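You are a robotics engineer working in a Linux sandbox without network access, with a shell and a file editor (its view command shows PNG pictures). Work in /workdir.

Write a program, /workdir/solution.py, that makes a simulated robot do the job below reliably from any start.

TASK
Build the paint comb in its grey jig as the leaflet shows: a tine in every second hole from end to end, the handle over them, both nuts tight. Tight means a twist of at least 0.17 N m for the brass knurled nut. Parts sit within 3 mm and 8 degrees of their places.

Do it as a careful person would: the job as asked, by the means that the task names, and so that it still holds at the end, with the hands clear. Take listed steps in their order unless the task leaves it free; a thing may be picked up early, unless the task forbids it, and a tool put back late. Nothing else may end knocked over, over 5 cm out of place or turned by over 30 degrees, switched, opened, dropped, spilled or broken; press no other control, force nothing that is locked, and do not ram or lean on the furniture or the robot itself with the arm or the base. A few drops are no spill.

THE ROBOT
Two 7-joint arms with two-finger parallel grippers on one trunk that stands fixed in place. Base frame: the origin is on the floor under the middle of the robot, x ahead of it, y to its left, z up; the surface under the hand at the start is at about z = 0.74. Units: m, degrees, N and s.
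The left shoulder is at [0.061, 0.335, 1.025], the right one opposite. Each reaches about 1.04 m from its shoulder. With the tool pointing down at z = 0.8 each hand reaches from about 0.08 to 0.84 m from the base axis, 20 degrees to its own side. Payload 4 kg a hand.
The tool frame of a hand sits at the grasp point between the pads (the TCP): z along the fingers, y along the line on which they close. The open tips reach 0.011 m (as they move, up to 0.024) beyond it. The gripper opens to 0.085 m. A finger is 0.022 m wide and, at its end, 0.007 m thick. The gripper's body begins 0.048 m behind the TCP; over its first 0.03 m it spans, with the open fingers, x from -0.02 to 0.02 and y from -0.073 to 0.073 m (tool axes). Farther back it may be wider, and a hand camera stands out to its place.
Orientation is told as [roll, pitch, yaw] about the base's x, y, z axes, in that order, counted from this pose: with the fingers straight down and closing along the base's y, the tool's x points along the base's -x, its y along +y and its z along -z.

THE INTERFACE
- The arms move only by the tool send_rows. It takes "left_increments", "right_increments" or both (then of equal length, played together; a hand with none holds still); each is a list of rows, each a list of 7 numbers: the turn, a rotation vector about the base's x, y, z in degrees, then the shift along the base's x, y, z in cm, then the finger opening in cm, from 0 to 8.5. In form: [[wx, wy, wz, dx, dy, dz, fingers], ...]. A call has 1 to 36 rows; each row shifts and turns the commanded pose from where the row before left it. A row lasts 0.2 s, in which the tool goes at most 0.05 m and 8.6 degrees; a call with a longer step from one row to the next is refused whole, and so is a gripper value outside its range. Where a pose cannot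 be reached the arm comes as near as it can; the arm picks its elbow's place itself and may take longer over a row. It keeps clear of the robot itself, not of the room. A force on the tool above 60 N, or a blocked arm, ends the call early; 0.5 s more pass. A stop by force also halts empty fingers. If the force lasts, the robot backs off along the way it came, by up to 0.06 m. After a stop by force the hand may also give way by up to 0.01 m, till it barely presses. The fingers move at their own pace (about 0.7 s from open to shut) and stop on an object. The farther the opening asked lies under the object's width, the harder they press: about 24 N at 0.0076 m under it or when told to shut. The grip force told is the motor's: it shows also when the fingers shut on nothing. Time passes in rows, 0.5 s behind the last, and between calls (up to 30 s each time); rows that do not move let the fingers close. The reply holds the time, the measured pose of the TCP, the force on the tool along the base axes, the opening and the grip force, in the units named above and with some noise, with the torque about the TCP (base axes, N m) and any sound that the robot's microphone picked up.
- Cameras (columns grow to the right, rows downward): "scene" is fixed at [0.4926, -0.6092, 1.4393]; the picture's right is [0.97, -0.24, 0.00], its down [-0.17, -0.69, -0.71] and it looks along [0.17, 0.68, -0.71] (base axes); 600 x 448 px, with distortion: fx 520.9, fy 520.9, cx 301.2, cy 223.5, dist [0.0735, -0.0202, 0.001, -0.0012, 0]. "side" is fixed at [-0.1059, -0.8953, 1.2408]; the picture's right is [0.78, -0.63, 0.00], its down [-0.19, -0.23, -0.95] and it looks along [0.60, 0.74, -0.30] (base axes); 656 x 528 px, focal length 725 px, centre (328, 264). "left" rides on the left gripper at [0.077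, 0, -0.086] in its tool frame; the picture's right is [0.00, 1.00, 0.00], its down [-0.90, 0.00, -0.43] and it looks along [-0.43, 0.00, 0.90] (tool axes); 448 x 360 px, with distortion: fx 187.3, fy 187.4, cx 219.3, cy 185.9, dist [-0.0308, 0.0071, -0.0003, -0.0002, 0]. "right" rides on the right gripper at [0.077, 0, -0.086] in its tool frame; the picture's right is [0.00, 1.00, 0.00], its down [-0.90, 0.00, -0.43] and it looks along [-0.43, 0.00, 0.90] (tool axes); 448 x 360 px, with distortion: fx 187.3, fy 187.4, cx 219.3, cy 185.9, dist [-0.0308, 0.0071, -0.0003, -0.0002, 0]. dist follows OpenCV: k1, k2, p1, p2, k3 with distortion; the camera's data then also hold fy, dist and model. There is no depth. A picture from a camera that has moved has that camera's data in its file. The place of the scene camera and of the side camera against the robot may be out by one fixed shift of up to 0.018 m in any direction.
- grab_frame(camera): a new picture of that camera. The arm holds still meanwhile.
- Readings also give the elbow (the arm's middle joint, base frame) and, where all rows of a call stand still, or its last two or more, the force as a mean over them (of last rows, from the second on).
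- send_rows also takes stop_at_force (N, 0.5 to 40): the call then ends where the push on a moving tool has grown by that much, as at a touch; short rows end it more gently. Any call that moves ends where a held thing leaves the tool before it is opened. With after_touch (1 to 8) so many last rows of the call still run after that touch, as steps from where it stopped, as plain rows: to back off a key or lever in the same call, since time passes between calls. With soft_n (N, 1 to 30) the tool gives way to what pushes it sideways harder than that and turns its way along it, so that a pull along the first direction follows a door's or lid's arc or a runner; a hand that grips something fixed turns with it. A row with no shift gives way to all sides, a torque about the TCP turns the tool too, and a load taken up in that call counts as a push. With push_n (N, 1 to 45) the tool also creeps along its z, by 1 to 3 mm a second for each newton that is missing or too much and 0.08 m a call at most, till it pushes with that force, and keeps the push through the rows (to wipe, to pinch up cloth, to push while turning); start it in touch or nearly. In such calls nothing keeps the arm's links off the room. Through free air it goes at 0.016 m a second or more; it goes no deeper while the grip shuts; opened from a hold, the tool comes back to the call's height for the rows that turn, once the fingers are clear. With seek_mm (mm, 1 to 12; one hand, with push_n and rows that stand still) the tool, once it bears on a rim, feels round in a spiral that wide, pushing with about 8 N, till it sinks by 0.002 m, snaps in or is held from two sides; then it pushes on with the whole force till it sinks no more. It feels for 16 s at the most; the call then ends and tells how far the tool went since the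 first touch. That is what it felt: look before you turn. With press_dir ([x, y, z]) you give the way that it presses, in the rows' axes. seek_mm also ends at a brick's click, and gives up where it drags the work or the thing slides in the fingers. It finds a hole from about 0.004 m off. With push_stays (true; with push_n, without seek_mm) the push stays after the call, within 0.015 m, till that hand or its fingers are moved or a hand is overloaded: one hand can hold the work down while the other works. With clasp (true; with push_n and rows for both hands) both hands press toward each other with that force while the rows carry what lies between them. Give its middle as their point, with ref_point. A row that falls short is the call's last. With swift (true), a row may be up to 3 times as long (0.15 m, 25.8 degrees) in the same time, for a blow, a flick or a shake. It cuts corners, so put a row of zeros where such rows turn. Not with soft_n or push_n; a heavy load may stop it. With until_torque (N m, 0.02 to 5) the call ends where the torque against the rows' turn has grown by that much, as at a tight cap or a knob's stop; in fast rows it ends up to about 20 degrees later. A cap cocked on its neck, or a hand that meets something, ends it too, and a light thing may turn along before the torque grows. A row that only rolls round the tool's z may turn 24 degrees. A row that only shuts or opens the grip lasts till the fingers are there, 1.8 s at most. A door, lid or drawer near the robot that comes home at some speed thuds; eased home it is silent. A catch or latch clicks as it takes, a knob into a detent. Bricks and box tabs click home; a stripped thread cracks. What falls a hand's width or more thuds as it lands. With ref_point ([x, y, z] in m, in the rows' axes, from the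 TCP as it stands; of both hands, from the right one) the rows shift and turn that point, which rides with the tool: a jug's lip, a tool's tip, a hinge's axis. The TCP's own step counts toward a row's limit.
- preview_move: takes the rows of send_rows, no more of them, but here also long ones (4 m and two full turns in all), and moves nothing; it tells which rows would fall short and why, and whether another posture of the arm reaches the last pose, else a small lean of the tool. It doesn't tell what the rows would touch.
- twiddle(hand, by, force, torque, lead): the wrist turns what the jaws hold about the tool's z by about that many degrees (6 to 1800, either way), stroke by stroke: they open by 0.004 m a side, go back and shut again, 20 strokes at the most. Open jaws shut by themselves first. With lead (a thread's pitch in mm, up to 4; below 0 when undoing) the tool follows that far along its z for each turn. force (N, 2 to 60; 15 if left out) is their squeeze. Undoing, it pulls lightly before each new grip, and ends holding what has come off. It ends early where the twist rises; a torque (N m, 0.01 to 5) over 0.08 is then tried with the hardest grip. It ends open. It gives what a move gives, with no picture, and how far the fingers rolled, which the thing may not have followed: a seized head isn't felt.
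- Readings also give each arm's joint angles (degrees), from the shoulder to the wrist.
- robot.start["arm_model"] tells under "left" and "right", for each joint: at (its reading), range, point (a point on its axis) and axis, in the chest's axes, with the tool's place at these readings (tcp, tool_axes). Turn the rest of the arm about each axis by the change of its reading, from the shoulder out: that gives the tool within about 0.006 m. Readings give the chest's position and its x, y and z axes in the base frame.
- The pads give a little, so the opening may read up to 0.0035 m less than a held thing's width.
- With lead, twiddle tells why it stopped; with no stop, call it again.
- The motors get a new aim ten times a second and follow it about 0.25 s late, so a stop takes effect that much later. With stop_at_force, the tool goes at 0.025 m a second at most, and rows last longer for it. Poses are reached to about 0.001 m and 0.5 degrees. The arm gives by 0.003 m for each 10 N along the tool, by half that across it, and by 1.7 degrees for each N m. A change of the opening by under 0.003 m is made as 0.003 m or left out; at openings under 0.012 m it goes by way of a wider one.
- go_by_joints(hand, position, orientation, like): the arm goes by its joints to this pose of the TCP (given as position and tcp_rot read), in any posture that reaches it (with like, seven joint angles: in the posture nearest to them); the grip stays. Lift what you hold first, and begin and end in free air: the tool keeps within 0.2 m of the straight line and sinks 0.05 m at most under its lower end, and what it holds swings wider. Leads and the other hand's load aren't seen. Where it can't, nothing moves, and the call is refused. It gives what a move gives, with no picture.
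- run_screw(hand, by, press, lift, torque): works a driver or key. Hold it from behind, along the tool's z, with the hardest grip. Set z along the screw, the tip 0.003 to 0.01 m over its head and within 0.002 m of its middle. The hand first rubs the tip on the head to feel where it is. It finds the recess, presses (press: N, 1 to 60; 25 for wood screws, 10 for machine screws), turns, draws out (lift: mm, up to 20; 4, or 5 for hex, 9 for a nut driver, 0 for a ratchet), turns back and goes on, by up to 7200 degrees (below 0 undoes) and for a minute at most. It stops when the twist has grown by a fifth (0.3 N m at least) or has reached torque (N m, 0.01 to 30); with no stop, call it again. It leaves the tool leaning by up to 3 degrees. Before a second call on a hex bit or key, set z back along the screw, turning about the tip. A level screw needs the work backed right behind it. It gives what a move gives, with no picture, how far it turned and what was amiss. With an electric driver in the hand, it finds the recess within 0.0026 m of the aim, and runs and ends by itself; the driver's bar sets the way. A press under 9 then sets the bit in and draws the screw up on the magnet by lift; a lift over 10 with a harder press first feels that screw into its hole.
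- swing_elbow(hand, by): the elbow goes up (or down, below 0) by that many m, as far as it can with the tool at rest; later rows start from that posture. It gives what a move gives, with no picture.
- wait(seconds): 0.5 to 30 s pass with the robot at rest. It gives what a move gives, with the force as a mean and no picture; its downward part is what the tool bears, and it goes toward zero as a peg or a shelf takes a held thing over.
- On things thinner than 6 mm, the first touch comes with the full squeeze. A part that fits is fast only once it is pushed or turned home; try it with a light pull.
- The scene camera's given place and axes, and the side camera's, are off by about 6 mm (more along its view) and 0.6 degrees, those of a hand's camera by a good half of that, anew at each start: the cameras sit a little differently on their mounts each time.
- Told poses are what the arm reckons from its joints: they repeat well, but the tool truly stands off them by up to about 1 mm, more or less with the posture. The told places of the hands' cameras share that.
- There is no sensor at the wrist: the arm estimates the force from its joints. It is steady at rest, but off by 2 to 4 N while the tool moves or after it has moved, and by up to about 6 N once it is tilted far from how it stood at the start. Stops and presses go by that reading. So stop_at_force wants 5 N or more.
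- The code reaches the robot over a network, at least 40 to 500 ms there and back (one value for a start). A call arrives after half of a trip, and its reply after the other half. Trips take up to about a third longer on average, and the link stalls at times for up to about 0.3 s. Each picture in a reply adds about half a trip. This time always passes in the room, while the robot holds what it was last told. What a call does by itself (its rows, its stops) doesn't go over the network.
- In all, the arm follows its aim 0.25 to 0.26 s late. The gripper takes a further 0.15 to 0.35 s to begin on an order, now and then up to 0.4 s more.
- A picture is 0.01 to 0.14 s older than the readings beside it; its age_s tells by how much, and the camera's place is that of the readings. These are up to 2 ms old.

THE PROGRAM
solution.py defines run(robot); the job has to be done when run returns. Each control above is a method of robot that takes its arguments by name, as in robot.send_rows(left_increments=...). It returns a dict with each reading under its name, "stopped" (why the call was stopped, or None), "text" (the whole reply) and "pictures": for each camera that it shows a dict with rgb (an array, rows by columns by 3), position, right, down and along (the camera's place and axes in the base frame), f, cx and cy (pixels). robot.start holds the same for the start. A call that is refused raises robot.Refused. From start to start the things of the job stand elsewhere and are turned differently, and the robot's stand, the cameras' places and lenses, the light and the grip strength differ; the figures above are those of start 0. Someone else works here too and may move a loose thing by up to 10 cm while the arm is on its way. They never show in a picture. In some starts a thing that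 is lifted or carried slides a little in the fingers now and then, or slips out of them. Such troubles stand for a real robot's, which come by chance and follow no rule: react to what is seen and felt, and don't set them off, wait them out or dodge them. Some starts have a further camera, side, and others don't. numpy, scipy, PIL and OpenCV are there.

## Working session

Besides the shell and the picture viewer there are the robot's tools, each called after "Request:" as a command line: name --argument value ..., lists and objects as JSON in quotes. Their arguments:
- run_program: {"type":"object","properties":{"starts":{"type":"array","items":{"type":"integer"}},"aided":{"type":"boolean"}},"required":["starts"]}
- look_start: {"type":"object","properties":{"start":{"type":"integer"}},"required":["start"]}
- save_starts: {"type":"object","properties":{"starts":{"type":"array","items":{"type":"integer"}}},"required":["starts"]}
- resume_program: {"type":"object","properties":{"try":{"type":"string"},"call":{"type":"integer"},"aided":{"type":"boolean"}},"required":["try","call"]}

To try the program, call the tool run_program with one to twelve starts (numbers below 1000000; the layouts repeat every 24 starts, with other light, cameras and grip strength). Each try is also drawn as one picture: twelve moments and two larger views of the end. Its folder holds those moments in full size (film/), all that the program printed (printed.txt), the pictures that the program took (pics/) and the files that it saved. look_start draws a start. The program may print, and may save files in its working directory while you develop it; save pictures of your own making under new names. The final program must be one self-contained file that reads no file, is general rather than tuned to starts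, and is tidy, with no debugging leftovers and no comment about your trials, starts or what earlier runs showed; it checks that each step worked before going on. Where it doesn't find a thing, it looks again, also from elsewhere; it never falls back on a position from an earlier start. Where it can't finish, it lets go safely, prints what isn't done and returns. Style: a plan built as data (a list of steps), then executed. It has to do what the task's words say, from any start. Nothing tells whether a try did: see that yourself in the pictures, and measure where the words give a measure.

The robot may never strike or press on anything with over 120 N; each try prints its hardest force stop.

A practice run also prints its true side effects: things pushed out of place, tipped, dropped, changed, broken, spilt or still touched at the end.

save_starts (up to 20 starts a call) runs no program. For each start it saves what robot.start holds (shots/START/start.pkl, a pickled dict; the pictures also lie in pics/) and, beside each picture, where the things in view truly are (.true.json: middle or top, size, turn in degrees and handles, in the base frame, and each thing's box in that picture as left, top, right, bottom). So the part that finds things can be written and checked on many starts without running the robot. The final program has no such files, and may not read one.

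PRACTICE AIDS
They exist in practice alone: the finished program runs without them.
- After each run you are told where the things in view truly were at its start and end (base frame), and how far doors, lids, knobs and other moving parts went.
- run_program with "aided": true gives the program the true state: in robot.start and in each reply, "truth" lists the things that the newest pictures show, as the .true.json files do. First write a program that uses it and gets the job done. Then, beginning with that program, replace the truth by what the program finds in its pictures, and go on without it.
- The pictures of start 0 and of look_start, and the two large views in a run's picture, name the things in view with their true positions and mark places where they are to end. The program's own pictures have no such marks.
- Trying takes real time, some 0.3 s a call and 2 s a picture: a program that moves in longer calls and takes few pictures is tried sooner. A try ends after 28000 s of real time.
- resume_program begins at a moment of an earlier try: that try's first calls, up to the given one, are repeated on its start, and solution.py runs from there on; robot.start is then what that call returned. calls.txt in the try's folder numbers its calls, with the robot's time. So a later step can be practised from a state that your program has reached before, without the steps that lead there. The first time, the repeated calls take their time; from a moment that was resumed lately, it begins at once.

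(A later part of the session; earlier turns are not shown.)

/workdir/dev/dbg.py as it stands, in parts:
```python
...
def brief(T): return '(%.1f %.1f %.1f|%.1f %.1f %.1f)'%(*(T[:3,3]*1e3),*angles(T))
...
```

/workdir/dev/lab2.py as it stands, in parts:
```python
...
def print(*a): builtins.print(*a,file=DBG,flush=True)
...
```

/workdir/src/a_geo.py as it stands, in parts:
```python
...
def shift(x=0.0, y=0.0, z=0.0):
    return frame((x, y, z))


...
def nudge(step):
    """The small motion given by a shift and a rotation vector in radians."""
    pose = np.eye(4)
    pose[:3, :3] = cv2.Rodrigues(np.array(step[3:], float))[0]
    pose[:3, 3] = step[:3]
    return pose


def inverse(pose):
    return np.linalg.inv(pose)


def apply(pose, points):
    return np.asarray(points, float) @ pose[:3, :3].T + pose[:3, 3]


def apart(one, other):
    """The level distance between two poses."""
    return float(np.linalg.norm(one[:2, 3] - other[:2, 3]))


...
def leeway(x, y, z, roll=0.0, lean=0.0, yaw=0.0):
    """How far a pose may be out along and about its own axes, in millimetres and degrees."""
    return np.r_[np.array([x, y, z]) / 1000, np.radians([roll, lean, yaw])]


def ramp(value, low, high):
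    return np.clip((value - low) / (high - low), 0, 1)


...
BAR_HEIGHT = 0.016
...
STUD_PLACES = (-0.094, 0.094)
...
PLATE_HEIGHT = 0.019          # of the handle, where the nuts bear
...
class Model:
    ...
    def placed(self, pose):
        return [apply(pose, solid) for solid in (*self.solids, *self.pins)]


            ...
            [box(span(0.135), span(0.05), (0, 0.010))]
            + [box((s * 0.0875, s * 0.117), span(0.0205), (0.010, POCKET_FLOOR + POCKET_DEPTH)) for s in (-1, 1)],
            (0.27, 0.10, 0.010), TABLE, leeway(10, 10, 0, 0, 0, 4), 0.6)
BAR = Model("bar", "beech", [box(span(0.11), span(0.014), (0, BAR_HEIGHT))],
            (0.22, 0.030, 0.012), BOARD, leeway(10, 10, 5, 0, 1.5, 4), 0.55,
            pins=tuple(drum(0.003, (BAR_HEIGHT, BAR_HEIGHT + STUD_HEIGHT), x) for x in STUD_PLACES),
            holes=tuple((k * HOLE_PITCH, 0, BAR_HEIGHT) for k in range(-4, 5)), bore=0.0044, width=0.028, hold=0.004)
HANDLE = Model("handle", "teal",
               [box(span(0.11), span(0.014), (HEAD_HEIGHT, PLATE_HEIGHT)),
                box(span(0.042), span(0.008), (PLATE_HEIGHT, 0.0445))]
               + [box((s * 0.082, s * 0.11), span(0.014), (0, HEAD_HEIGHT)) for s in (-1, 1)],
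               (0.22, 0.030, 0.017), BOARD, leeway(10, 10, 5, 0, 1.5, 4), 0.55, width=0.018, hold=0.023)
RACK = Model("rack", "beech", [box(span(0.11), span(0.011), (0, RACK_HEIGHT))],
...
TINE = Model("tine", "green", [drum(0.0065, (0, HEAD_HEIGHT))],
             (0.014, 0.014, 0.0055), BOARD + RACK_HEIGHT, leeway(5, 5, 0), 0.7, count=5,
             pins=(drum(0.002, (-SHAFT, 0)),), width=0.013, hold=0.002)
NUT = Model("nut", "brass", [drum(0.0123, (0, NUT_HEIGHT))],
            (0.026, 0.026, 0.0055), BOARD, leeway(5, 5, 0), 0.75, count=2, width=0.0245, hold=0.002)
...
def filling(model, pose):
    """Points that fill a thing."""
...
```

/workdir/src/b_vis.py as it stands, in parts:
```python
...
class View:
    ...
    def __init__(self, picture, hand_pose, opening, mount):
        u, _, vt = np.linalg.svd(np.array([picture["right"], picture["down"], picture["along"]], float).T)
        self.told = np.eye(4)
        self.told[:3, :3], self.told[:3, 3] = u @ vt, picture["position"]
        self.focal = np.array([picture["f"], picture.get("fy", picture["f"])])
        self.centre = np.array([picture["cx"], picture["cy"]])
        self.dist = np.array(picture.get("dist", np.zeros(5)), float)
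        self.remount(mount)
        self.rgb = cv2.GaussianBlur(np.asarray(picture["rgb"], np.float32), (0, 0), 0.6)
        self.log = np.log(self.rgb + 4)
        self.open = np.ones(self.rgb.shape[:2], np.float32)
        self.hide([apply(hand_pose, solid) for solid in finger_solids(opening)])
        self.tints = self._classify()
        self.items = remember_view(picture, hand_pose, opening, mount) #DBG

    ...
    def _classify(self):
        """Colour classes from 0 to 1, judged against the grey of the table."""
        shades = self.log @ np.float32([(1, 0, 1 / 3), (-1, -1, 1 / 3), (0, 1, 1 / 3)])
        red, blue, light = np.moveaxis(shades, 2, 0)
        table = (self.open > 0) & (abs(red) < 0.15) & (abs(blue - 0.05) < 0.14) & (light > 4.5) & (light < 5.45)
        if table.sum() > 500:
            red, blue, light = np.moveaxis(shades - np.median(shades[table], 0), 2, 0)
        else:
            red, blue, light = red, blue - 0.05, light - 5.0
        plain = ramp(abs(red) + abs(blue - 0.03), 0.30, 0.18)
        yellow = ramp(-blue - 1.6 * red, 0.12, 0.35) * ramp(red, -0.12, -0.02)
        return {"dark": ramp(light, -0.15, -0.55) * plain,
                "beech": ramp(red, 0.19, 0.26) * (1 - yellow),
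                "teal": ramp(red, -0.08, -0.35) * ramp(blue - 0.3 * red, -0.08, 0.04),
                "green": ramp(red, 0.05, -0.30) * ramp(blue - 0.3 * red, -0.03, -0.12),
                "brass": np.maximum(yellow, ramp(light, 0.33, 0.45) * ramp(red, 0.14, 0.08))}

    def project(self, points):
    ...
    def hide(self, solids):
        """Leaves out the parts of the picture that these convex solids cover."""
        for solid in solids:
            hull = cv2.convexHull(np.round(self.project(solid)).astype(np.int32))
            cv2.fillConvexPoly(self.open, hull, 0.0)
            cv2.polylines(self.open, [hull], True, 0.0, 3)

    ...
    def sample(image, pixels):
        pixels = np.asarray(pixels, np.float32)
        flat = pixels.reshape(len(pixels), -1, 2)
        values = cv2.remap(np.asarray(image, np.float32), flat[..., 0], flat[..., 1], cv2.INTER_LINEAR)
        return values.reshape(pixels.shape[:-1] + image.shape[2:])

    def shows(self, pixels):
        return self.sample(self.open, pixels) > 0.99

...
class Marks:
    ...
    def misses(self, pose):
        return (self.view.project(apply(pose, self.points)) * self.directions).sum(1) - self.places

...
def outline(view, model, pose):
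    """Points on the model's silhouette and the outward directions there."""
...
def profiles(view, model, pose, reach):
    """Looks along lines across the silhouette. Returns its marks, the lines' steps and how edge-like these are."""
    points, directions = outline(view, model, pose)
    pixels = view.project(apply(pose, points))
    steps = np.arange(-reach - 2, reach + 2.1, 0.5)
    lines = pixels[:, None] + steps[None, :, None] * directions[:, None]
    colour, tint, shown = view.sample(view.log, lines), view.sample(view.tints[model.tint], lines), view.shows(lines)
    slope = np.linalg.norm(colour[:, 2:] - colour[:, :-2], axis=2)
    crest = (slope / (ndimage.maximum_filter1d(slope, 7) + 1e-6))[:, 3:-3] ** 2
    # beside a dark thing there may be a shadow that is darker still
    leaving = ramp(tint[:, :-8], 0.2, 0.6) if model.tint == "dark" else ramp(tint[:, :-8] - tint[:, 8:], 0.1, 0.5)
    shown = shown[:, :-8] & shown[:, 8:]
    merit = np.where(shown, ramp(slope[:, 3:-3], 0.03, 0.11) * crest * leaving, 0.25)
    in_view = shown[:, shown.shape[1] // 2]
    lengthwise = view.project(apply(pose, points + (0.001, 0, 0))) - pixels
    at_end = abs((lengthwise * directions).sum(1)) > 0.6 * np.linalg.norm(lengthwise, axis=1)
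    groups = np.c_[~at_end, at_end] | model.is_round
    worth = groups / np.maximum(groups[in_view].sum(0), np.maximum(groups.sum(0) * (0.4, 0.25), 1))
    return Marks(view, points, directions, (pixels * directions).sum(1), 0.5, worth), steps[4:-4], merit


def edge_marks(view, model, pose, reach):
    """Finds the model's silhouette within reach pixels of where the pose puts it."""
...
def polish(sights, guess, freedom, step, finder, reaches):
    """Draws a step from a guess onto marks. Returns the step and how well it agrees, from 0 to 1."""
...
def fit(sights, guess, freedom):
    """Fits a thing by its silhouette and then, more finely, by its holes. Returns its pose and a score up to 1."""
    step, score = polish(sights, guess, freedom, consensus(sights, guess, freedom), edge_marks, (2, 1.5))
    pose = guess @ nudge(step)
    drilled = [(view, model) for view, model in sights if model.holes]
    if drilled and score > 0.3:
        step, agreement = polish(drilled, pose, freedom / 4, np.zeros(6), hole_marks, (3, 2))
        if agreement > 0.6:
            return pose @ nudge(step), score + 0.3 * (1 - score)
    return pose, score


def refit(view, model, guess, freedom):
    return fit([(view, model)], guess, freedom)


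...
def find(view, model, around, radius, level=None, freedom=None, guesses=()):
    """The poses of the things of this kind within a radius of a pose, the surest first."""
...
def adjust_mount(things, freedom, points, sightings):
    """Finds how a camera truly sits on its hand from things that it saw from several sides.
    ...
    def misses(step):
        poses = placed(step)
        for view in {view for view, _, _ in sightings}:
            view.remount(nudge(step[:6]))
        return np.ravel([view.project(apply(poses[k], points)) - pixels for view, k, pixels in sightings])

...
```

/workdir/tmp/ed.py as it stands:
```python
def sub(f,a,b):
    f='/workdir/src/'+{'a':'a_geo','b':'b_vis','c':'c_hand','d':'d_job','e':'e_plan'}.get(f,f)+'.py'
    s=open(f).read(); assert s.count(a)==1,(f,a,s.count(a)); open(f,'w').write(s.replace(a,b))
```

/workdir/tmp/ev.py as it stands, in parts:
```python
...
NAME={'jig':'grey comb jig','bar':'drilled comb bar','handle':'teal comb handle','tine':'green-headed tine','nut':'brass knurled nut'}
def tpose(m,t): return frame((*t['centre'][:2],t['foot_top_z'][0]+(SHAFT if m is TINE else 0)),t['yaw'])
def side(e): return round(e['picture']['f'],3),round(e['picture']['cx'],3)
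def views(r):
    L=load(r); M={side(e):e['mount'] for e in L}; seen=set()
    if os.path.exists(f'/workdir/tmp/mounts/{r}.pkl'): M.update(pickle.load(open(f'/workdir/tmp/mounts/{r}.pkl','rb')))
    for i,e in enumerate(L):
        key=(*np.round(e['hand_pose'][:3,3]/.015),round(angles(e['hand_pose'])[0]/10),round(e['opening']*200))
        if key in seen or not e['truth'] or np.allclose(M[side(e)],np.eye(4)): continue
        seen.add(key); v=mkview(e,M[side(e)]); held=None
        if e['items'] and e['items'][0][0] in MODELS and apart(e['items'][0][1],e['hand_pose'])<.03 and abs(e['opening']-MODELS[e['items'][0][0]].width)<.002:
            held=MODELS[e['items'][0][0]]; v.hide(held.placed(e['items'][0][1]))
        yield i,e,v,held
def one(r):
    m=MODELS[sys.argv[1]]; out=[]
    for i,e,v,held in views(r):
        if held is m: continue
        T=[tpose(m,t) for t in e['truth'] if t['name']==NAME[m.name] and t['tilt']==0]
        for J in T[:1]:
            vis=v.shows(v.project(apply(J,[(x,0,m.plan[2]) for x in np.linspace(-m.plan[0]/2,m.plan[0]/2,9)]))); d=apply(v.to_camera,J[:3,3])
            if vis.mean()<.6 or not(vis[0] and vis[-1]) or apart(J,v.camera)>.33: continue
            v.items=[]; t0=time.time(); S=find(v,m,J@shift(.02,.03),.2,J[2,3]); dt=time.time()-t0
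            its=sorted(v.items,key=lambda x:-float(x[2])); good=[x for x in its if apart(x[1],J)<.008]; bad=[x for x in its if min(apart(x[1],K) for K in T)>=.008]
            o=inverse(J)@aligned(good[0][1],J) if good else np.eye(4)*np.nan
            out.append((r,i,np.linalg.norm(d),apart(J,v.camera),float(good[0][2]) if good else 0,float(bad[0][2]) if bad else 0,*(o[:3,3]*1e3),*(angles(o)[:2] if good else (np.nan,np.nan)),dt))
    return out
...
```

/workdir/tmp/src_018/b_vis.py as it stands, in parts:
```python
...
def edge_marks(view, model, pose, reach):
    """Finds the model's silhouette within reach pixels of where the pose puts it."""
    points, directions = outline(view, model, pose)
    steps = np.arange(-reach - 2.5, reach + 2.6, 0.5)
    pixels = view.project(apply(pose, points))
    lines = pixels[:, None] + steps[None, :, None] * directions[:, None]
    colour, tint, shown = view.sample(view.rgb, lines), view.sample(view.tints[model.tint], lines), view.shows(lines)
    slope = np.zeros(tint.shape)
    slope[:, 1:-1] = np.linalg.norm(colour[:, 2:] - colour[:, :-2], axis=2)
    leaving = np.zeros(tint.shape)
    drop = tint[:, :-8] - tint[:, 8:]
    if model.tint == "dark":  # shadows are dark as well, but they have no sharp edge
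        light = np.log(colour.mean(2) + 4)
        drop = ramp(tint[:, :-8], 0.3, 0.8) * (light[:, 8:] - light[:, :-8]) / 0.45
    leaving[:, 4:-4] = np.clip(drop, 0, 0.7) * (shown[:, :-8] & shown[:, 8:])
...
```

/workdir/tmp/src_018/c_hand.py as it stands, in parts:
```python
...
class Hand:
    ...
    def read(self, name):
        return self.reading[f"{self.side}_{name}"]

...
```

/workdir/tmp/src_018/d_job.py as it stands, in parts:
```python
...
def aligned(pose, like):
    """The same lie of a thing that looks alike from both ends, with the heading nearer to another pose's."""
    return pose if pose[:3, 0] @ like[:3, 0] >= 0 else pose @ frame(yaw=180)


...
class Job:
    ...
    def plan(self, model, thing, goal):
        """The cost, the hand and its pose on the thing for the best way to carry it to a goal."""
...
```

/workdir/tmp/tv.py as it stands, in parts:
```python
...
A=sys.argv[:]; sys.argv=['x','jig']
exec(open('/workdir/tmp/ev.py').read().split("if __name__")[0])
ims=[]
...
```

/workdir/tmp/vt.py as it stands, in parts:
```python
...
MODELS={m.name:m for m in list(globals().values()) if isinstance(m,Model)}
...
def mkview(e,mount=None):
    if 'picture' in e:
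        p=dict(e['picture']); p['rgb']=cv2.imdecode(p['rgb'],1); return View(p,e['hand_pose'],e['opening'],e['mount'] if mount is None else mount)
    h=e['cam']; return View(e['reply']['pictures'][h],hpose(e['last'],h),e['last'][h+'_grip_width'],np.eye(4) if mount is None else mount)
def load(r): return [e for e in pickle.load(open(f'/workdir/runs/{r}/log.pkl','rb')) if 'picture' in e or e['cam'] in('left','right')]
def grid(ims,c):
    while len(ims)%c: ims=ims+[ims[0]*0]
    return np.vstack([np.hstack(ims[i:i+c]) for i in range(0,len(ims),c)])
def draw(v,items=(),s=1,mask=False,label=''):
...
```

View /workdir/tmp/a.png

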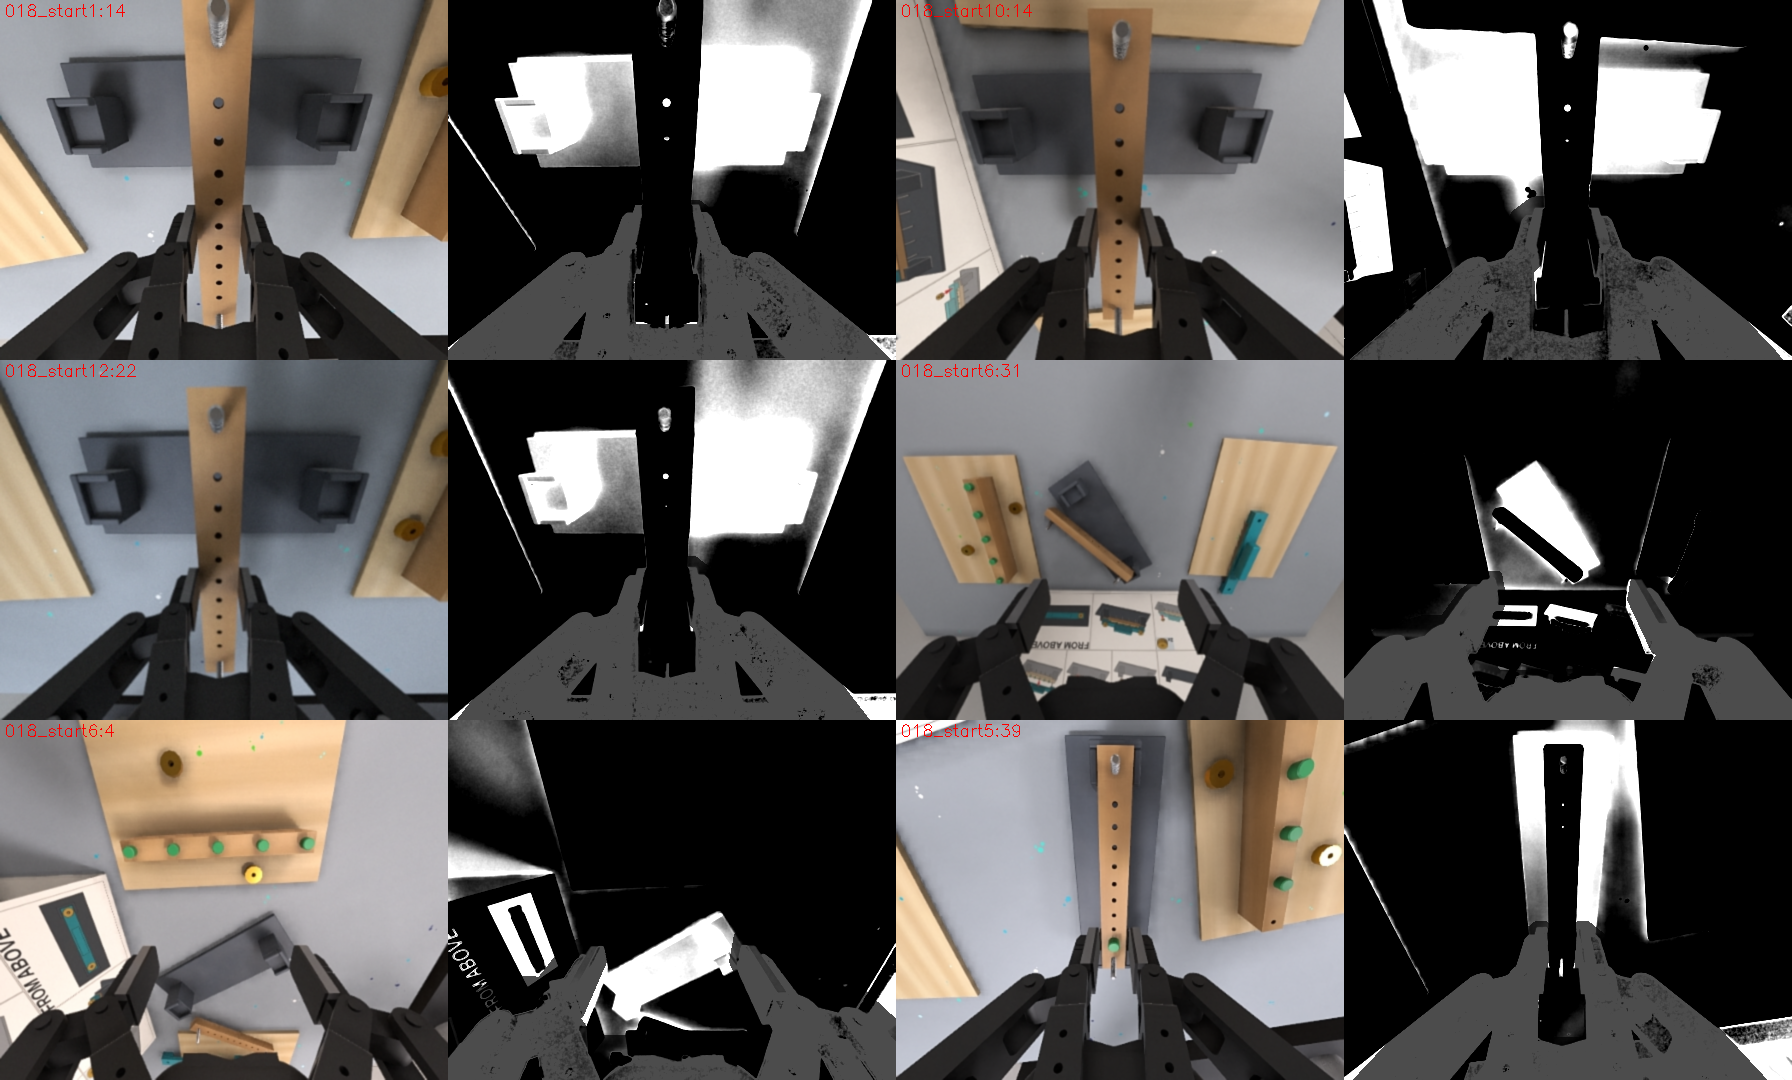

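```bash
cd /workdir && python - <<'E'
s=open('tmp/ev.py').read()
s=s.replace("S=find(v,m,J@shift(.02,.03),.2,J[2,3])","rg=np.random.default_rng(i); S=find(v,m,J@shift(.02,.03),.2,J[2,3],guesses=[J@nudge(rg.normal(size=6)*leeway(6,6,0,0,0,2))] if os.environ.get('P') else [])")
s=s.replace("        yield i,e,v,held","""        if sys.argv[1]=='jig':
            for t in e['truth']:
                if t['name']==NAME['bar'] and t['tilt']==0 and held is not BAR: v.hide(BAR.placed(tpose(BAR,t)))
        yield i,e,v,held""")
open('tmp/ev.py','w').write(s)
E
P=1 python tmp/ev.py jig '018*' 60
```

```text
d 0.2-0.3 n=23 score p10/50 [0.4  0.68] miss 7 false 0 |err| p50 [0.97 1.28 0.   0.32 0.  ] p90 [5.37 3.45 0.   0.68 0.  ] t0.23
d 0.3-0.6 n=51 score p10/50 [0.56 0.87] miss 6 false 6 |err| p50 [2.17 1.91 0.   0.3  0.  ] p90 [4.71 3.44 0.   0.7  0.  ] t0.08
018_start0 4 [ 0.4   0.27  0.92  0.68 -1.14  0.03  0.    0.54 -0.  ]
018_start0 19 [ 0.22  0.03  0.6   0.1  -1.27 -3.28  0.    0.36 -0.  ]
018_start0 21 [ 0.23  0.03  0.66  0.11 -1.58 -3.27  0.    0.33 -0.  ]
018_start0 27 [ 0.22  0.03  0.67  0.12 -1.43 -3.5   0.    0.22 -0.  ]
018_start1 14 [ 0.21  0.02  0.56  0.34 -1.02  0.09  0.    0.32 -0.  ]
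018_start10 5 [0.5  0.3  0.   0.82  nan  nan  nan  nan  nan]
018_start10 14 [ 0.22  0.03  0.42  0.16  4.98 -2.63  0.    0.64 -0.  ]
018_start10 16 [ 0.22  0.03  0.44  0.12  5.47 -2.53  0.    0.69 -0.  ]
018_start12 17 [ 0.43  0.15  0.86  0.    3.08  1.02  0.   -0.02 -0.  ]
018_start12 19 [0.35 0.27 0.   0.81  nan  nan  nan  nan  nan]
018_start12 22 [ 0.22  0.03  0.34  0.21 -5.58  5.58  0.    0.05 -0.  ]
018_start12 24 [ 0.22  0.03  0.32  0.34 -5.89  5.27  0.   -0.37 -0.  ]
018_start6 0 [0.47 0.26 0.   0.8   nan  nan  nan  nan  nan]
018_start6 4 [0.39 0.26 0.   0.73  nan  nan  nan  nan  nan]
018_start7 4 [ 0.41  0.3   0.56  0.51 -3.37  2.13  0.   -1.28 -0.  ]
018_start7 17 [0.48 0.27 0.   0.78  nan  nan  nan  nan  nan]
018_start7 31 [ 0.21  0.03  0.44  0.04  2.36  2.12  0.   -1.09 -0.  ]
018_start7 33 [ 0.21  0.03  0.4   0.1   2.2   2.18  0.   -1.07 -0.  ]
```

```bash
cd /workdir && mkdir -p tmp/mounts && cat > tmp/recal.py <<'E'
import sys
A=sys.argv[:]; sys.argv=['x','bar']
exec(open('/workdir/tmp/ev.py').read().split("if __name__")[0])
def marks_of(m): return [(0,0,m.plan[2])] if m.is_round else [(x,0,BAR_HEIGHT) for x in (-.07,0,.07)]
def cal(r):
    L=load(r); out=[]; M={}
    for sd,models in(('right',(TINE,NUT)),('left',(BAR,HANDLE))):
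        E=[e for e in L if e['step']==f'check the {sd} camera' and e['hand_pose'][2,3]<.96][:4]
        if len(E)<4: continue
        res={}
        for m in models:
            T=[tpose(m,t) for t in E[0]['truth'] if t['name']==NAME[m.name] and t['tilt']==0]
            if not T: continue
            S=[]
            for e in E:
                v=mkview(e,np.eye(4))
                for p in find(v,m,T[0],.3,guesses=[]):
                    k=int(np.argmin([apart(p,t) for t in T]))
                    if apart(p,T[k])<.022: S.append((v,k,v.project(apply(aligned(p,T[k]),marks_of(m)))))
            if len(S)<3: continue
            res[m.name]=adjust_mount(T,leeway(20,20,.5,0,.2,5),marks_of(m),S)+(len(S),T)
            if m is models[0]: M[side(E[0])]=res[m.name][0]
        for n,(mo,th,miss,ns,T) in res.items(): out.append(f"{r[4:]:8s}{n:7s}{ns:3d} {brief(mo)} miss {miss:.2f} err {np.mean([a[:2,3]-b[:2,3] for a,b in zip(th,T)],0)*1e3}")
    pickle.dump(M,open(f'/workdir/tmp/mounts/{r}.pkl','wb')); return out
R=[os.path.basename(p) for p in sorted(glob.glob('/workdir/runs/'+A[1]))]
for o in sum(Pool(2).map(cal,R),[]):
    if any(n in o for n in A[2].split(',')): print(o)
E
python tmp/recal.py '018*' bar,handle; P=1 python tmp/ev.py jig '018*' 60
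```

```text
start0  bar      4 (-0.3 0.2 -6.8|-0.0 -0.3 -0.0) miss 0.15 err [-0.55 -0.47]
start1  bar      4 (-0.4 1.6 4.9|-0.1 -0.3 -0.3) miss 0.09 err [0.29 1.16]
start1  handle   3 (-0.6 2.9 4.1|0.0 -0.1 -0.2) miss 0.22 err [-0.69  1.81]
start10 bar      3 (-1.9 -0.0 5.6|0.1 0.1 -0.2) miss 0.08 err [0.03 0.36]
start12 bar      3 (-4.4 -0.7 -2.8|0.7 -0.4 -0.1) miss 0.51 err [0.78 1.5 ]
start13 bar      4 (-0.1 0.6 0.2|0.0 -0.2 0.2) miss 0.13 err [0.6  0.04]
start13 handle   4 (2.8 -1.6 -6.9|-1.4 0.0 -0.3) miss 1.15 err [-1.83  4.23]
start15 bar      4 (-0.5 0.4 3.5|0.2 -0.2 -0.3) miss 0.20 err [ 0.94 -0.38]
start15 handle   4 (-5.5 4.6 3.0|0.8 -1.0 0.4) miss 0.58 err [-0.08 -0.13]
start2  bar      3 (-1.5 2.2 2.4|-0.0 -0.0 -0.1) miss 0.21 err [ 0.69 -0.49]
start3  bar      4 (-2.1 -0.6 0.1|-0.2 -0.0 -0.1) miss 0.11 err [ 0.79 -0.49]
start5  bar      4 (0.2 -0.3 0.9|-0.2 -0.4 0.0) miss 0.18 err [-0.38 -0.75]
start5  handle   3 (4.5 2.7 -2.2|-0.7 -0.1 0.4) miss 0.29 err [-3.99  0.98]
start6  bar      3 (1.1 -0.6 -1.7|-0.0 0.1 -0.1) miss 0.10 err [0.46 0.96]
start7  bar      3 (1.1 4.3 -1.7|0.2 -0.0 0.1) miss 0.25 err [-0.46  0.34]
start9  bar      3 (-0.9 4.8 3.9|0.0 0.1 -0.1) miss 0.21 err [0.17 0.91]
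start9  handle   4 (-5.7 7.0 2.2|0.5 -0.7 0.2) miss 0.40 err [1.3  0.86]
d 0.2-0.3 n=23 score p10/50 [0.51 0.76] miss 5 false 0 |err| p50 [0.69 0.51 0.   0.21 0.  ] p90 [1.28 1.25 0.   0.45 0.  ] t0.23
d 0.3-0.6 n=53 score p10/50 [0.66 0.88] miss 4 false 4 |err| p50 [1.35 0.99 0.   0.27 0.  ] p90 [3.8  3.16 0.   0.6  0.  ] t0.07
018_start0 3 [0.37 0.28 0.   0.83  nan  nan  nan  nan  nan]
018_start1 14 [0.21 0.02 0.   0.45  nan  nan  nan  nan  nan]
018_start12 4 [0.4  0.28 0.   0.84  nan  nan  nan  nan  nan]
018_start12 22 [ 0.21  0.03  0.57  0.09 -1.7  -0.24  0.   -0.16 -0.  ]
018_start13 14 [ 0.21  0.03  0.54  0.03  0.34  0.6   0.    0.33 -0.  ]
018_start7 0 [0.52 0.33 0.   0.79  nan  nan  nan  nan  nan]
018_start7 17 [0.48 0.26 0.   0.81  nan  nan  nan  nan  nan]
018_start7 31 [ 0.22  0.02  0.5   0.04 -0.27 -1.29  0.    0.2  -0.  ]
018_start7 33 [ 0.22  0.02  0.45  0.05 -1.06  0.94  0.   -0.73 -0.  ]
```

```bash
cd /workdir && cat > tmp/res.py <<'E'
# res.py model cols scale run:view.. : marks drawn at the pose fitted from truth
import sys
A=sys.argv[:]; sys.argv=['x',A[1]]
exec(open('/workdir/tmp/ev.py').read().split("if __name__")[0])
m=MODELS[A[1]]; s=float(A[3]); ims=[]
for a in A[4:]:
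    r,k=a.split(':')
    for i,e,v,held in views(r):
        if i!=int(k): continue
        J=[tpose(m,t) for t in e['truth'] if t['name']==NAME[m.name]][0]
        p,q=refit(v,m,J,m.freedom); mk=edge_marks(v,m,p,3); P,_=outline(v,m,p); Q=v.project(apply(p,P))
        v.rgb=255*(v.rgb/255)**.6; im=draw(v,(),s,label=a+' %.2f'%q+brief(inverse(J)@p))
        for q in (Q+.5)*s-.5: cv2.circle(im,tuple(np.round(q).astype(int).tolist()),1,(0,0,255),-1)
        ms=mk.misses(p)
        for q,d in zip((v.project(apply(p,mk.points))-ms[:,None]*mk.directions+.5)*s-.5,ms): cv2.circle(im,tuple(np.round(q).astype(int).tolist()),1,(0,255,0) if abs(d)<1.2 else (255,0,0),-1)
        c=((Q.min(0)+Q.max(0))/2*s).astype(int); w,h=int(350*s),int(140*s); x0=np.clip(c[0]-w//2,0,im.shape[1]-w); y0=np.clip(c[1]-h//2,0,im.shape[0]-h)
        crop=im[y0:y0+h,x0:x0+w].copy(); crop[:20,:600]=im[:20,:600]; ims.append(crop)
cv2.imwrite('/workdir/tmp/a.png',grid(ims,int(A[2])))
E
python tmp/res.py jig 1 3.2 018_start1:14 018_start13:14 018_start7:31
```

```text
(no output)
```

View /workdir/tmp/a.png

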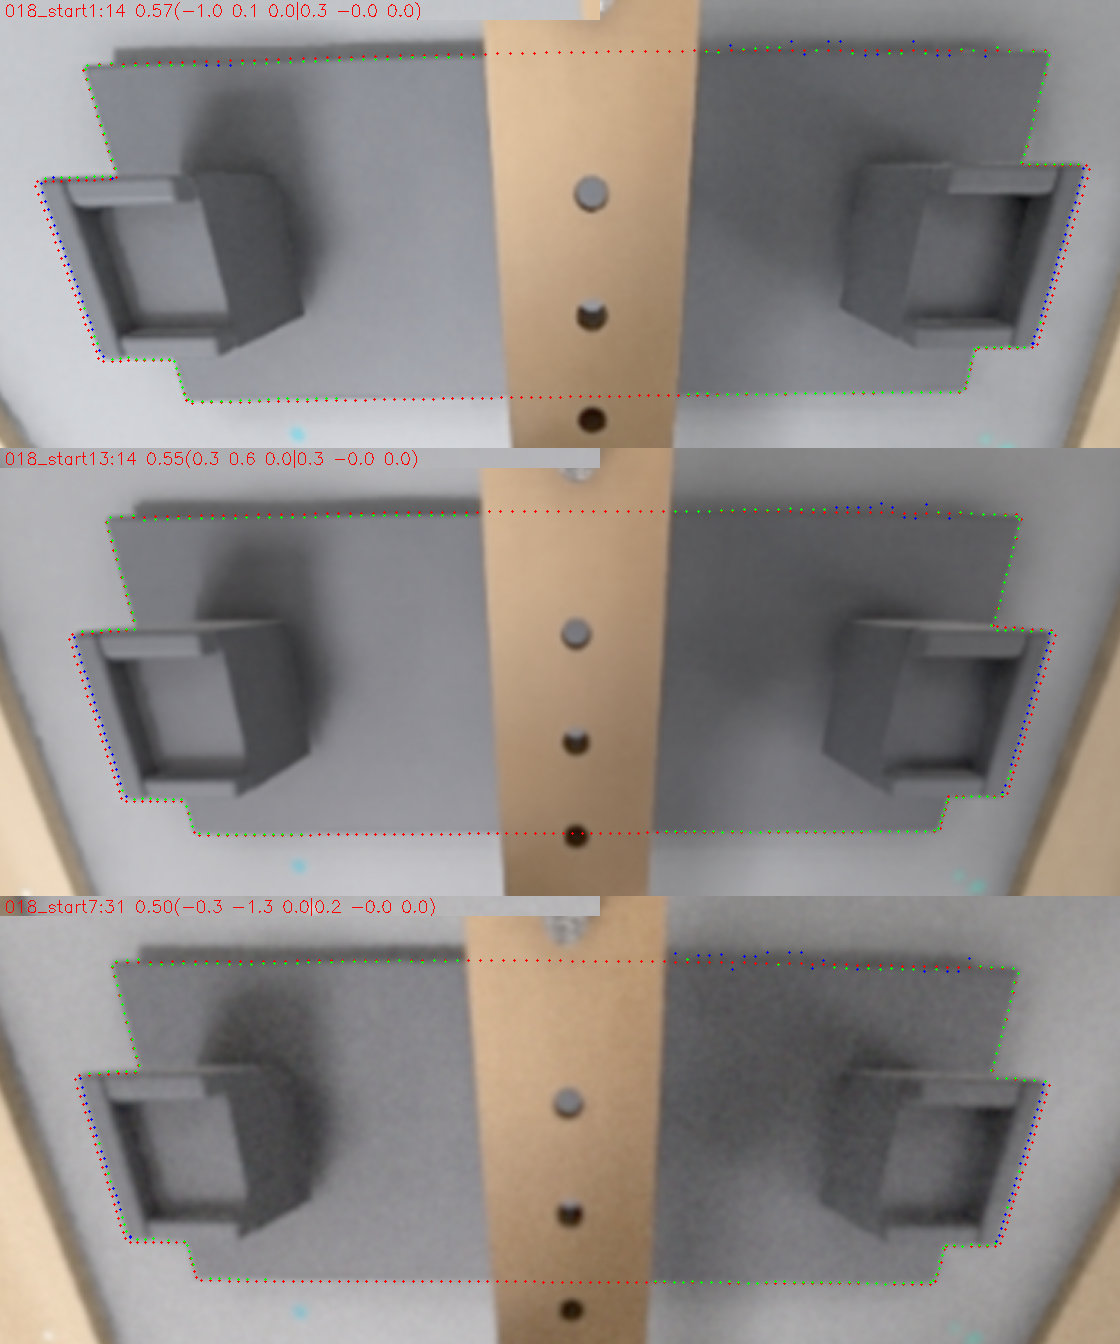

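```bash
cd /workdir && python - <<'E'
exec(open('tmp/ed.py').read())
sub('a','s * 0.117)','s * 0.1158)')
sub('b','ramp(tint[:, :-8], 0.2, 0.6) if','ramp(tint[:, :-8], 0.0, 0.2) if')
sub('b','"dark": ramp(light, -0.15, -0.55) * plain','"dark": ramp(light, -0.05, -0.55) * plain')
E
cat > tmp/geo.py <<'E'
import sys
A=sys.argv[:]; sys.argv=['x',A[1]]
exec(open('/workdir/tmp/ev.py').read().split("if __name__")[0])
m=MODELS[A[1]]
def g(r):
    out=[]
    for i,e,v,held in views(r):
        if held is m: continue
        for J in [tpose(m,t) for t in e['truth'] if t['name']==NAME[m.name] and t['tilt']==0]:
            if np.linalg.norm(J[:3,3]-v.camera[:3,3])>float(A[3]): continue
            p,q=refit(v,m,J,leeway(2,2,0,0,0,.5))
            if q<.5: continue
            mk=edge_marks(v,m,p,2.5); ms=mk.misses(p); P=mk.points
            G=np.array([(v.project(apply(p,P+d*.001))-v.project(apply(p,P)))*mk.directions for d in np.eye(3)]).sum(2).T
            for x,d,gg in zip(P,ms,G):
                if m.is_round: out.append((('r',round(x[2]*1e3)) if abs(x[2]-round(x[2]/.011)*.011)<1e-5 else ('side',0),-d/np.hypot(*gg[:2]))); continue
                k=int(np.argmax(abs(gg[:2]))); out.append((('xy'[k],round(abs(x[k])*1e3,1),round(x[2]*1e3,1),'up' if gg[2]>0 else 'dn'),-d/abs(gg[k])))
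    return out
D={}
for k,d in sum(Pool(2).map(g,[os.path.basename(p) for p in sorted(glob.glob('/workdir/runs/'+A[2]))]),[]): D.setdefault(k,[]).append(d)
for k in sorted(D):
    if len(D[k])>100: print(k,len(D[k]),'outward mm',np.percentile(D[k],[25,50,75]))
E
python tmp/geo.py jig '018*' .3; echo; python tmp/geo.py bar '018*' .26; echo;  python tmp/geo.py handle '018*' .3; echo; python tmp/geo.py tine '018*' .2;  python tmp/geo.py nut '018*' .25; P=1 python tmp/ev.py jig '018*' 60
```

```text
('x', np.float64(110.0), np.float64(16.0), 'up') 803 outward mm [-0.3  -0.07  0.14]
('y', np.float64(14.0), np.float64(0.0), 'dn') 924 outward mm [-0.31 -0.14  0.02]
('y', np.float64(14.0), np.float64(16.0), 'up') 6146 outward mm [-0.    0.11  0.26]

('x', np.float64(110.0), np.float64(19.0), 'up') 272 outward mm [-0.77 -0.36 -0.06]
('y', np.float64(8.0), np.float64(44.5), 'up') 448 outward mm [-0.75 -0.58 -0.4 ]
('y', np.float64(14.0), np.float64(0.0), 'dn') 245 outward mm [-0.87 -0.66 -0.38]
('y', np.float64(14.0), np.float64(11.0), 'dn') 884 outward mm [-0.63 -0.45 -0.26]
('y', np.float64(14.0), np.float64(19.0), 'up') 824 outward mm [-0.6  -0.37 -0.19]

('r', 0) 377 outward mm [-0.78 -0.52 -0.21]
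('r', 11) 538 outward mm [-0.58 -0.35 -0.09]
('side', 0) 103 outward mm [-0.87 -0.47 -0.15]
d 0.2-0.3 n=23 score p10/50 [0.85 0.93] miss 0 false 0 |err| p50 [0.73 0.47 0.   0.22 0.  ] p90 [1.27 1.13 0.   0.41 0.  ] t0.07
d 0.3-0.6 n=53 score p10/50 [0.67 0.92] miss 4 false 4 |err| p50 [1.4  0.92 0.   0.27 0.  ] p90 [3.59 2.82 0.   0.56 0.  ] t0.06
018_start0 3 [0.37 0.28 0.   0.84  nan  nan  nan  nan  nan]
018_start12 4 [0.4  0.28 0.   0.85  nan  nan  nan  nan  nan]
018_start7 0 [0.52 0.33 0.   0.74  nan  nan  nan  nan  nan]
018_start7 17 [0.48 0.26 0.   0.84  nan  nan  nan  nan  nan]multiprocessing.pool.RemoteTraceback: 
"""
Traceback (most recent call last):
  File "/workdir/tmp/geo.py", line 11, in g
    p,q=refit(v,m,J,leeway(2,2,0,0,0,.5))
        ~~~~~^^^^^^^^^^^^^^^^^^^^^^^^^^^^
  File "<string>", line 461, in refit
  File "<string>", line 450, in fit
  File "<string>", line 422, in consensus
  File "<string>", line 338, in profiles
  File "<string>", line 277, in sample
ValueError: cannot reshape array of size 0 into shape (0,newaxis,2)
"""

The above exception was the direct cause of the following exception:

Traceback (most recent call last):
  File "/workdir/tmp/geo.py", line 20, in <module>
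    for k,d in sum(Pool(2).map(g,[os.path.basename(p) for p in sorted(glob.glob('/workdir/runs/'+A[2]))]),[]): D.setdefault(k,[]).append(d)
                   ~~~~~~~~~~~^^^^^^^^^^^^^^^^^^^^^^^^^^^^^^^^^^^^^^^^^^^^^^^^^^^^^^^^^^^^^^^^^^^^^^^^^^^
ValueError: cannot reshape array of size 0 into shape (0,newaxis,2)
multiprocessing.pool.RemoteTraceback: 
"""
Traceback (most recent call last):
  File "/workdir/tmp/geo.py", line 11, in g
    p,q=refit(v,m,J,leeway(2,2,0,0,0,.5))
        ~~~~~^^^^^^^^^^^^^^^^^^^^^^^^^^^^
  File "<string>", line 461, in refit
  File "<string>", line 450, in fit
  File "<string>", line 422, in consensus
  File "<string>", line 338, in profiles
  File "<string>", line 277, in sample
ValueError: cannot reshape array of size 0 into shape (0,newaxis,2)
"""

The above exception was the direct cause of the following exception:

Traceback (most recent call last):
  File "/workdir/tmp/geo.py", line 20, in <module>
    for k,d in sum(Pool(2).map(g,[os.path.basename(p) for p in sorted(glob.glob('/workdir/runs/'+A[2]))]),[]): D.setdefault(k,[]).append(d)
                   ~~~~~~~~~~~^^^^^^^^^^^^^^^^^^^^^^^^^^^^^^^^^^^^^^^^^^^^^^^^^^^^^^^^^^^^^^^^^^^^^^^^^^^
ValueError: cannot reshape array of size 0 into shape (0,newaxis,2)
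```

```bash
cd /workdir && python - <<'E'
exec(open('tmp/ed.py').read())
sub('b','colour, tint, shown = view.sample(view.log, lines)','colour, tint, shown = view.sample(view.rgb, lines)')
sub('b','''    crest = (slope / (ndimage.maximum_filter1d(slope, 7) + 1e-6))[:, 3:-3] ** 2
''','''    crest = (slope / (ndimage.maximum_filter1d(slope, 7) + 1e-6)) ** 2
    sharp = ramp(slope / (ndimage.uniform_filter1d(colour[:, 1:-1].mean(2), 13) + 4), 0.03, 0.11)
''')
sub('b','ramp(slope[:, 3:-3], 0.03, 0.11) * crest * leaving','(sharp * crest)[:, 3:-3] * leaving')
sub('b',"        self.log = np.log(self.rgb + 4)\n","")
sub('b',"shades = self.log @","shades = np.log(self.rgb + 4) @")
sub('b','''    step, score = polish(sights, guess, freedom, consensus''','''    sights = [(view, model) for view, model in sights if view.shows(view.project(filling(model, guess))).mean() > 0.1]
    if not sights:
        return guess, 0.0
    step, score = polish(sights, guess, freedom, consensus''')
sub('a',"0.55, width=0.018, hold=0.023)","0.55,\n               holes=tuple((x, 0, PLATE_HEIGHT) for x in STUD_PLACES), bore=0.007, width=0.018, hold=0.023)")
E
sed -i "s/print(k,len/print(*k,len/" tmp/geo.py; python tmp/recal.py '018*' bar,handle,tine | cut -c1-90
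for m in "jig .3" "bar .26" "handle .3" "tine .2" "nut .25"; do set -- $m; echo $1; python tmp/geo.py $1 '018*' $2 2>&1 | tail -9; done
```

```text
start0  tine    20 (-1.1 2.2 -8.2|-0.3 0.0 -0.2) miss 0.18 err [ 0.01 -0.33]
start0  bar      4 (-0.5 0.3 -7.0|0.0 -0.4 0.0) miss 0.18 err [-0.59 -0.48]
start1  tine    20 (-1.9 -0.8 -1.2|-0.1 -0.0 -0.4) miss 0.13 err [ 0.15 -0.62]
start1  bar      4 (-0.3 1.6 4.9|-0.1 -0.3 -0.3) miss 0.08 err [0.29 1.17]
start1  handle   3 (-0.2 2.3 4.7|-0.0 -0.1 -0.2) miss 0.19 err [-0.78  0.98]
start10 tine    20 (-1.2 4.0 2.2|0.3 -0.2 0.3) miss 0.20 err [ 0.6  -0.24]
start10 bar      3 (-1.7 -0.1 5.5|0.1 0.1 -0.2) miss 0.09 err [0.07 0.29]
start12 tine    20 (2.4 2.9 -7.7|-0.0 -0.3 -0.1) miss 0.12 err [-0.38  0.86]
start12 bar      3 (-4.3 -1.2 -2.2|0.7 -0.4 -0.2) miss 0.45 err [0.71 1.86]
start13 tine    20 (1.2 -1.9 -1.3|0.1 -0.0 -0.2) miss 0.16 err [-1.17  0.22]
start13 bar      4 (-0.1 0.5 0.0|0.0 -0.3 0.1) miss 0.17 err [0.59 0.03]
start13 handle   4 (3.2 -0.1 -3.9|-1.3 0.0 0.1) miss 1.01 err [-2.44  2.5 ]
start15 tine    20 (1.2 1.2 -0.2|-0.0 0.1 0.2) miss 0.16 err [0.08 0.16]
start15 bar      4 (-0.3 0.4 3.9|0.2 -0.1 -0.3) miss 0.18 err [ 0.89 -0.6 ]
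start15 handle   4 (-2.3 2.0 3.5|0.2 -0.5 -0.0) miss 0.17 err [-0.65  0.01]
start2  tine    20 (2.0 1.7 -2.2|-0.4 0.2 0.2) miss 0.13 err [0.33 0.01]
start2  bar      3 (-1.6 1.9 2.6|0.0 -0.0 -0.2) miss 0.11 err [ 0.48 -0.29]
start3  tine    20 (0.8 1.4 5.3|-0.5 -0.1 0.2) miss 0.16 err [0.69 0.79]
start3  bar      4 (-2.3 -0.7 -0.0|-0.1 -0.1 -0.1) miss 0.13 err [ 0.77 -0.49]
start5  tine    20 (-1.7 2.1 1.1|-0.1 0.1 -0.2) miss 0.19 err [ 0.35 -0.94]
start5  bar      4 (0.0 -0.3 0.7|-0.1 -0.4 0.0) miss 0.19 err [-0.41 -0.74]
start5  handle   3 (4.2 2.4 -1.7|-0.5 -0.1 0.4) miss 0.18 err [-3.22  0.97]
start6  tine    20 (-3.9 -3.0 0.8|-0.1 -0.4 0.3) miss 0.16 err [0.65 0.6 ]
start6  bar      3 (1.3 -0.6 -1.5|-0.0 0.1 -0.1) miss 0.07 err [0.53 1.03]
start7  tine    20 (-4.7 -2.5 6.0|-0.4 -0.7 0.0) miss 0.15 err [-0.19 -0.16]
start7  bar      3 (1.0 3.3 -1.8|0.2 -0.0 -0.1) miss 0.16 err [-0.09  0.74]
start9  tine    20 (-2.3 0.2 -1.4|0.1 -0.1 -0.5) miss 0.18 err [ 0.58 -0.25]
start9  bar      3 (-1.0 4.8 4.0|0.1 0.1 -0.1) miss 0.21 err [0.1  0.93]
start9  handle   4 (-2.1 4.9 3.3|-0.0 -0.2 -0.2) miss 0.16 err [0.94 0.7 ]
jig
x 115.8 61.0 up 1064 outward mm [0.03 0.17 0.32]
x 135.0 0.0 dn 149 outward mm [-0.11 -0.03  0.09]
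x 135.0 10.0 up 1377 outward mm [-0.2  -0.02  0.18]
y 20.5 61.0 up 447 outward mm [-0.37 -0.09  0.18]
y 50.0 0.0 dn 277 outward mm [-0.69 -0.13  0.79]
y 50.0 10.0 up 5316 outward mm [-0.3   0.03  0.3 ]
bar
x 110.0 16.0 up 794 outward mm [-0.27 -0.1   0.19]
y 14.0 0.0 dn 941 outward mm [-0.29 -0.08  0.07]
y 14.0 16.0 up 6253 outward mm [-0.06  0.04  0.15]
handle
x 110.0 19.0 up 302 outward mm [-0.5  -0.31 -0.12]
y 8.0 44.5 up 449 outward mm [-0.75 -0.48 -0.26]
y 14.0 0.0 dn 261 outward mm [-0.72 -0.43 -0.23]
y 14.0 11.0 dn 958 outward mm [-0.59 -0.44 -0.25]
y 14.0 19.0 up 835 outward mm [-0.27 -0.12  0.03]
tine
r 0 929 outward mm [-0.51 -0.35 -0.15]
r 11 1066 outward mm [-0.54 -0.32 -0.12]
side 0 412 outward mm [-0.34 -0.18 -0.05]
nut
r 0 380 outward mm [-0.55 -0.19  0.08]
r 11 541 outward mm [-0.3  -0.06  0.13]
side 0 104 outward mm [-0.53 -0.2   0.02]
```

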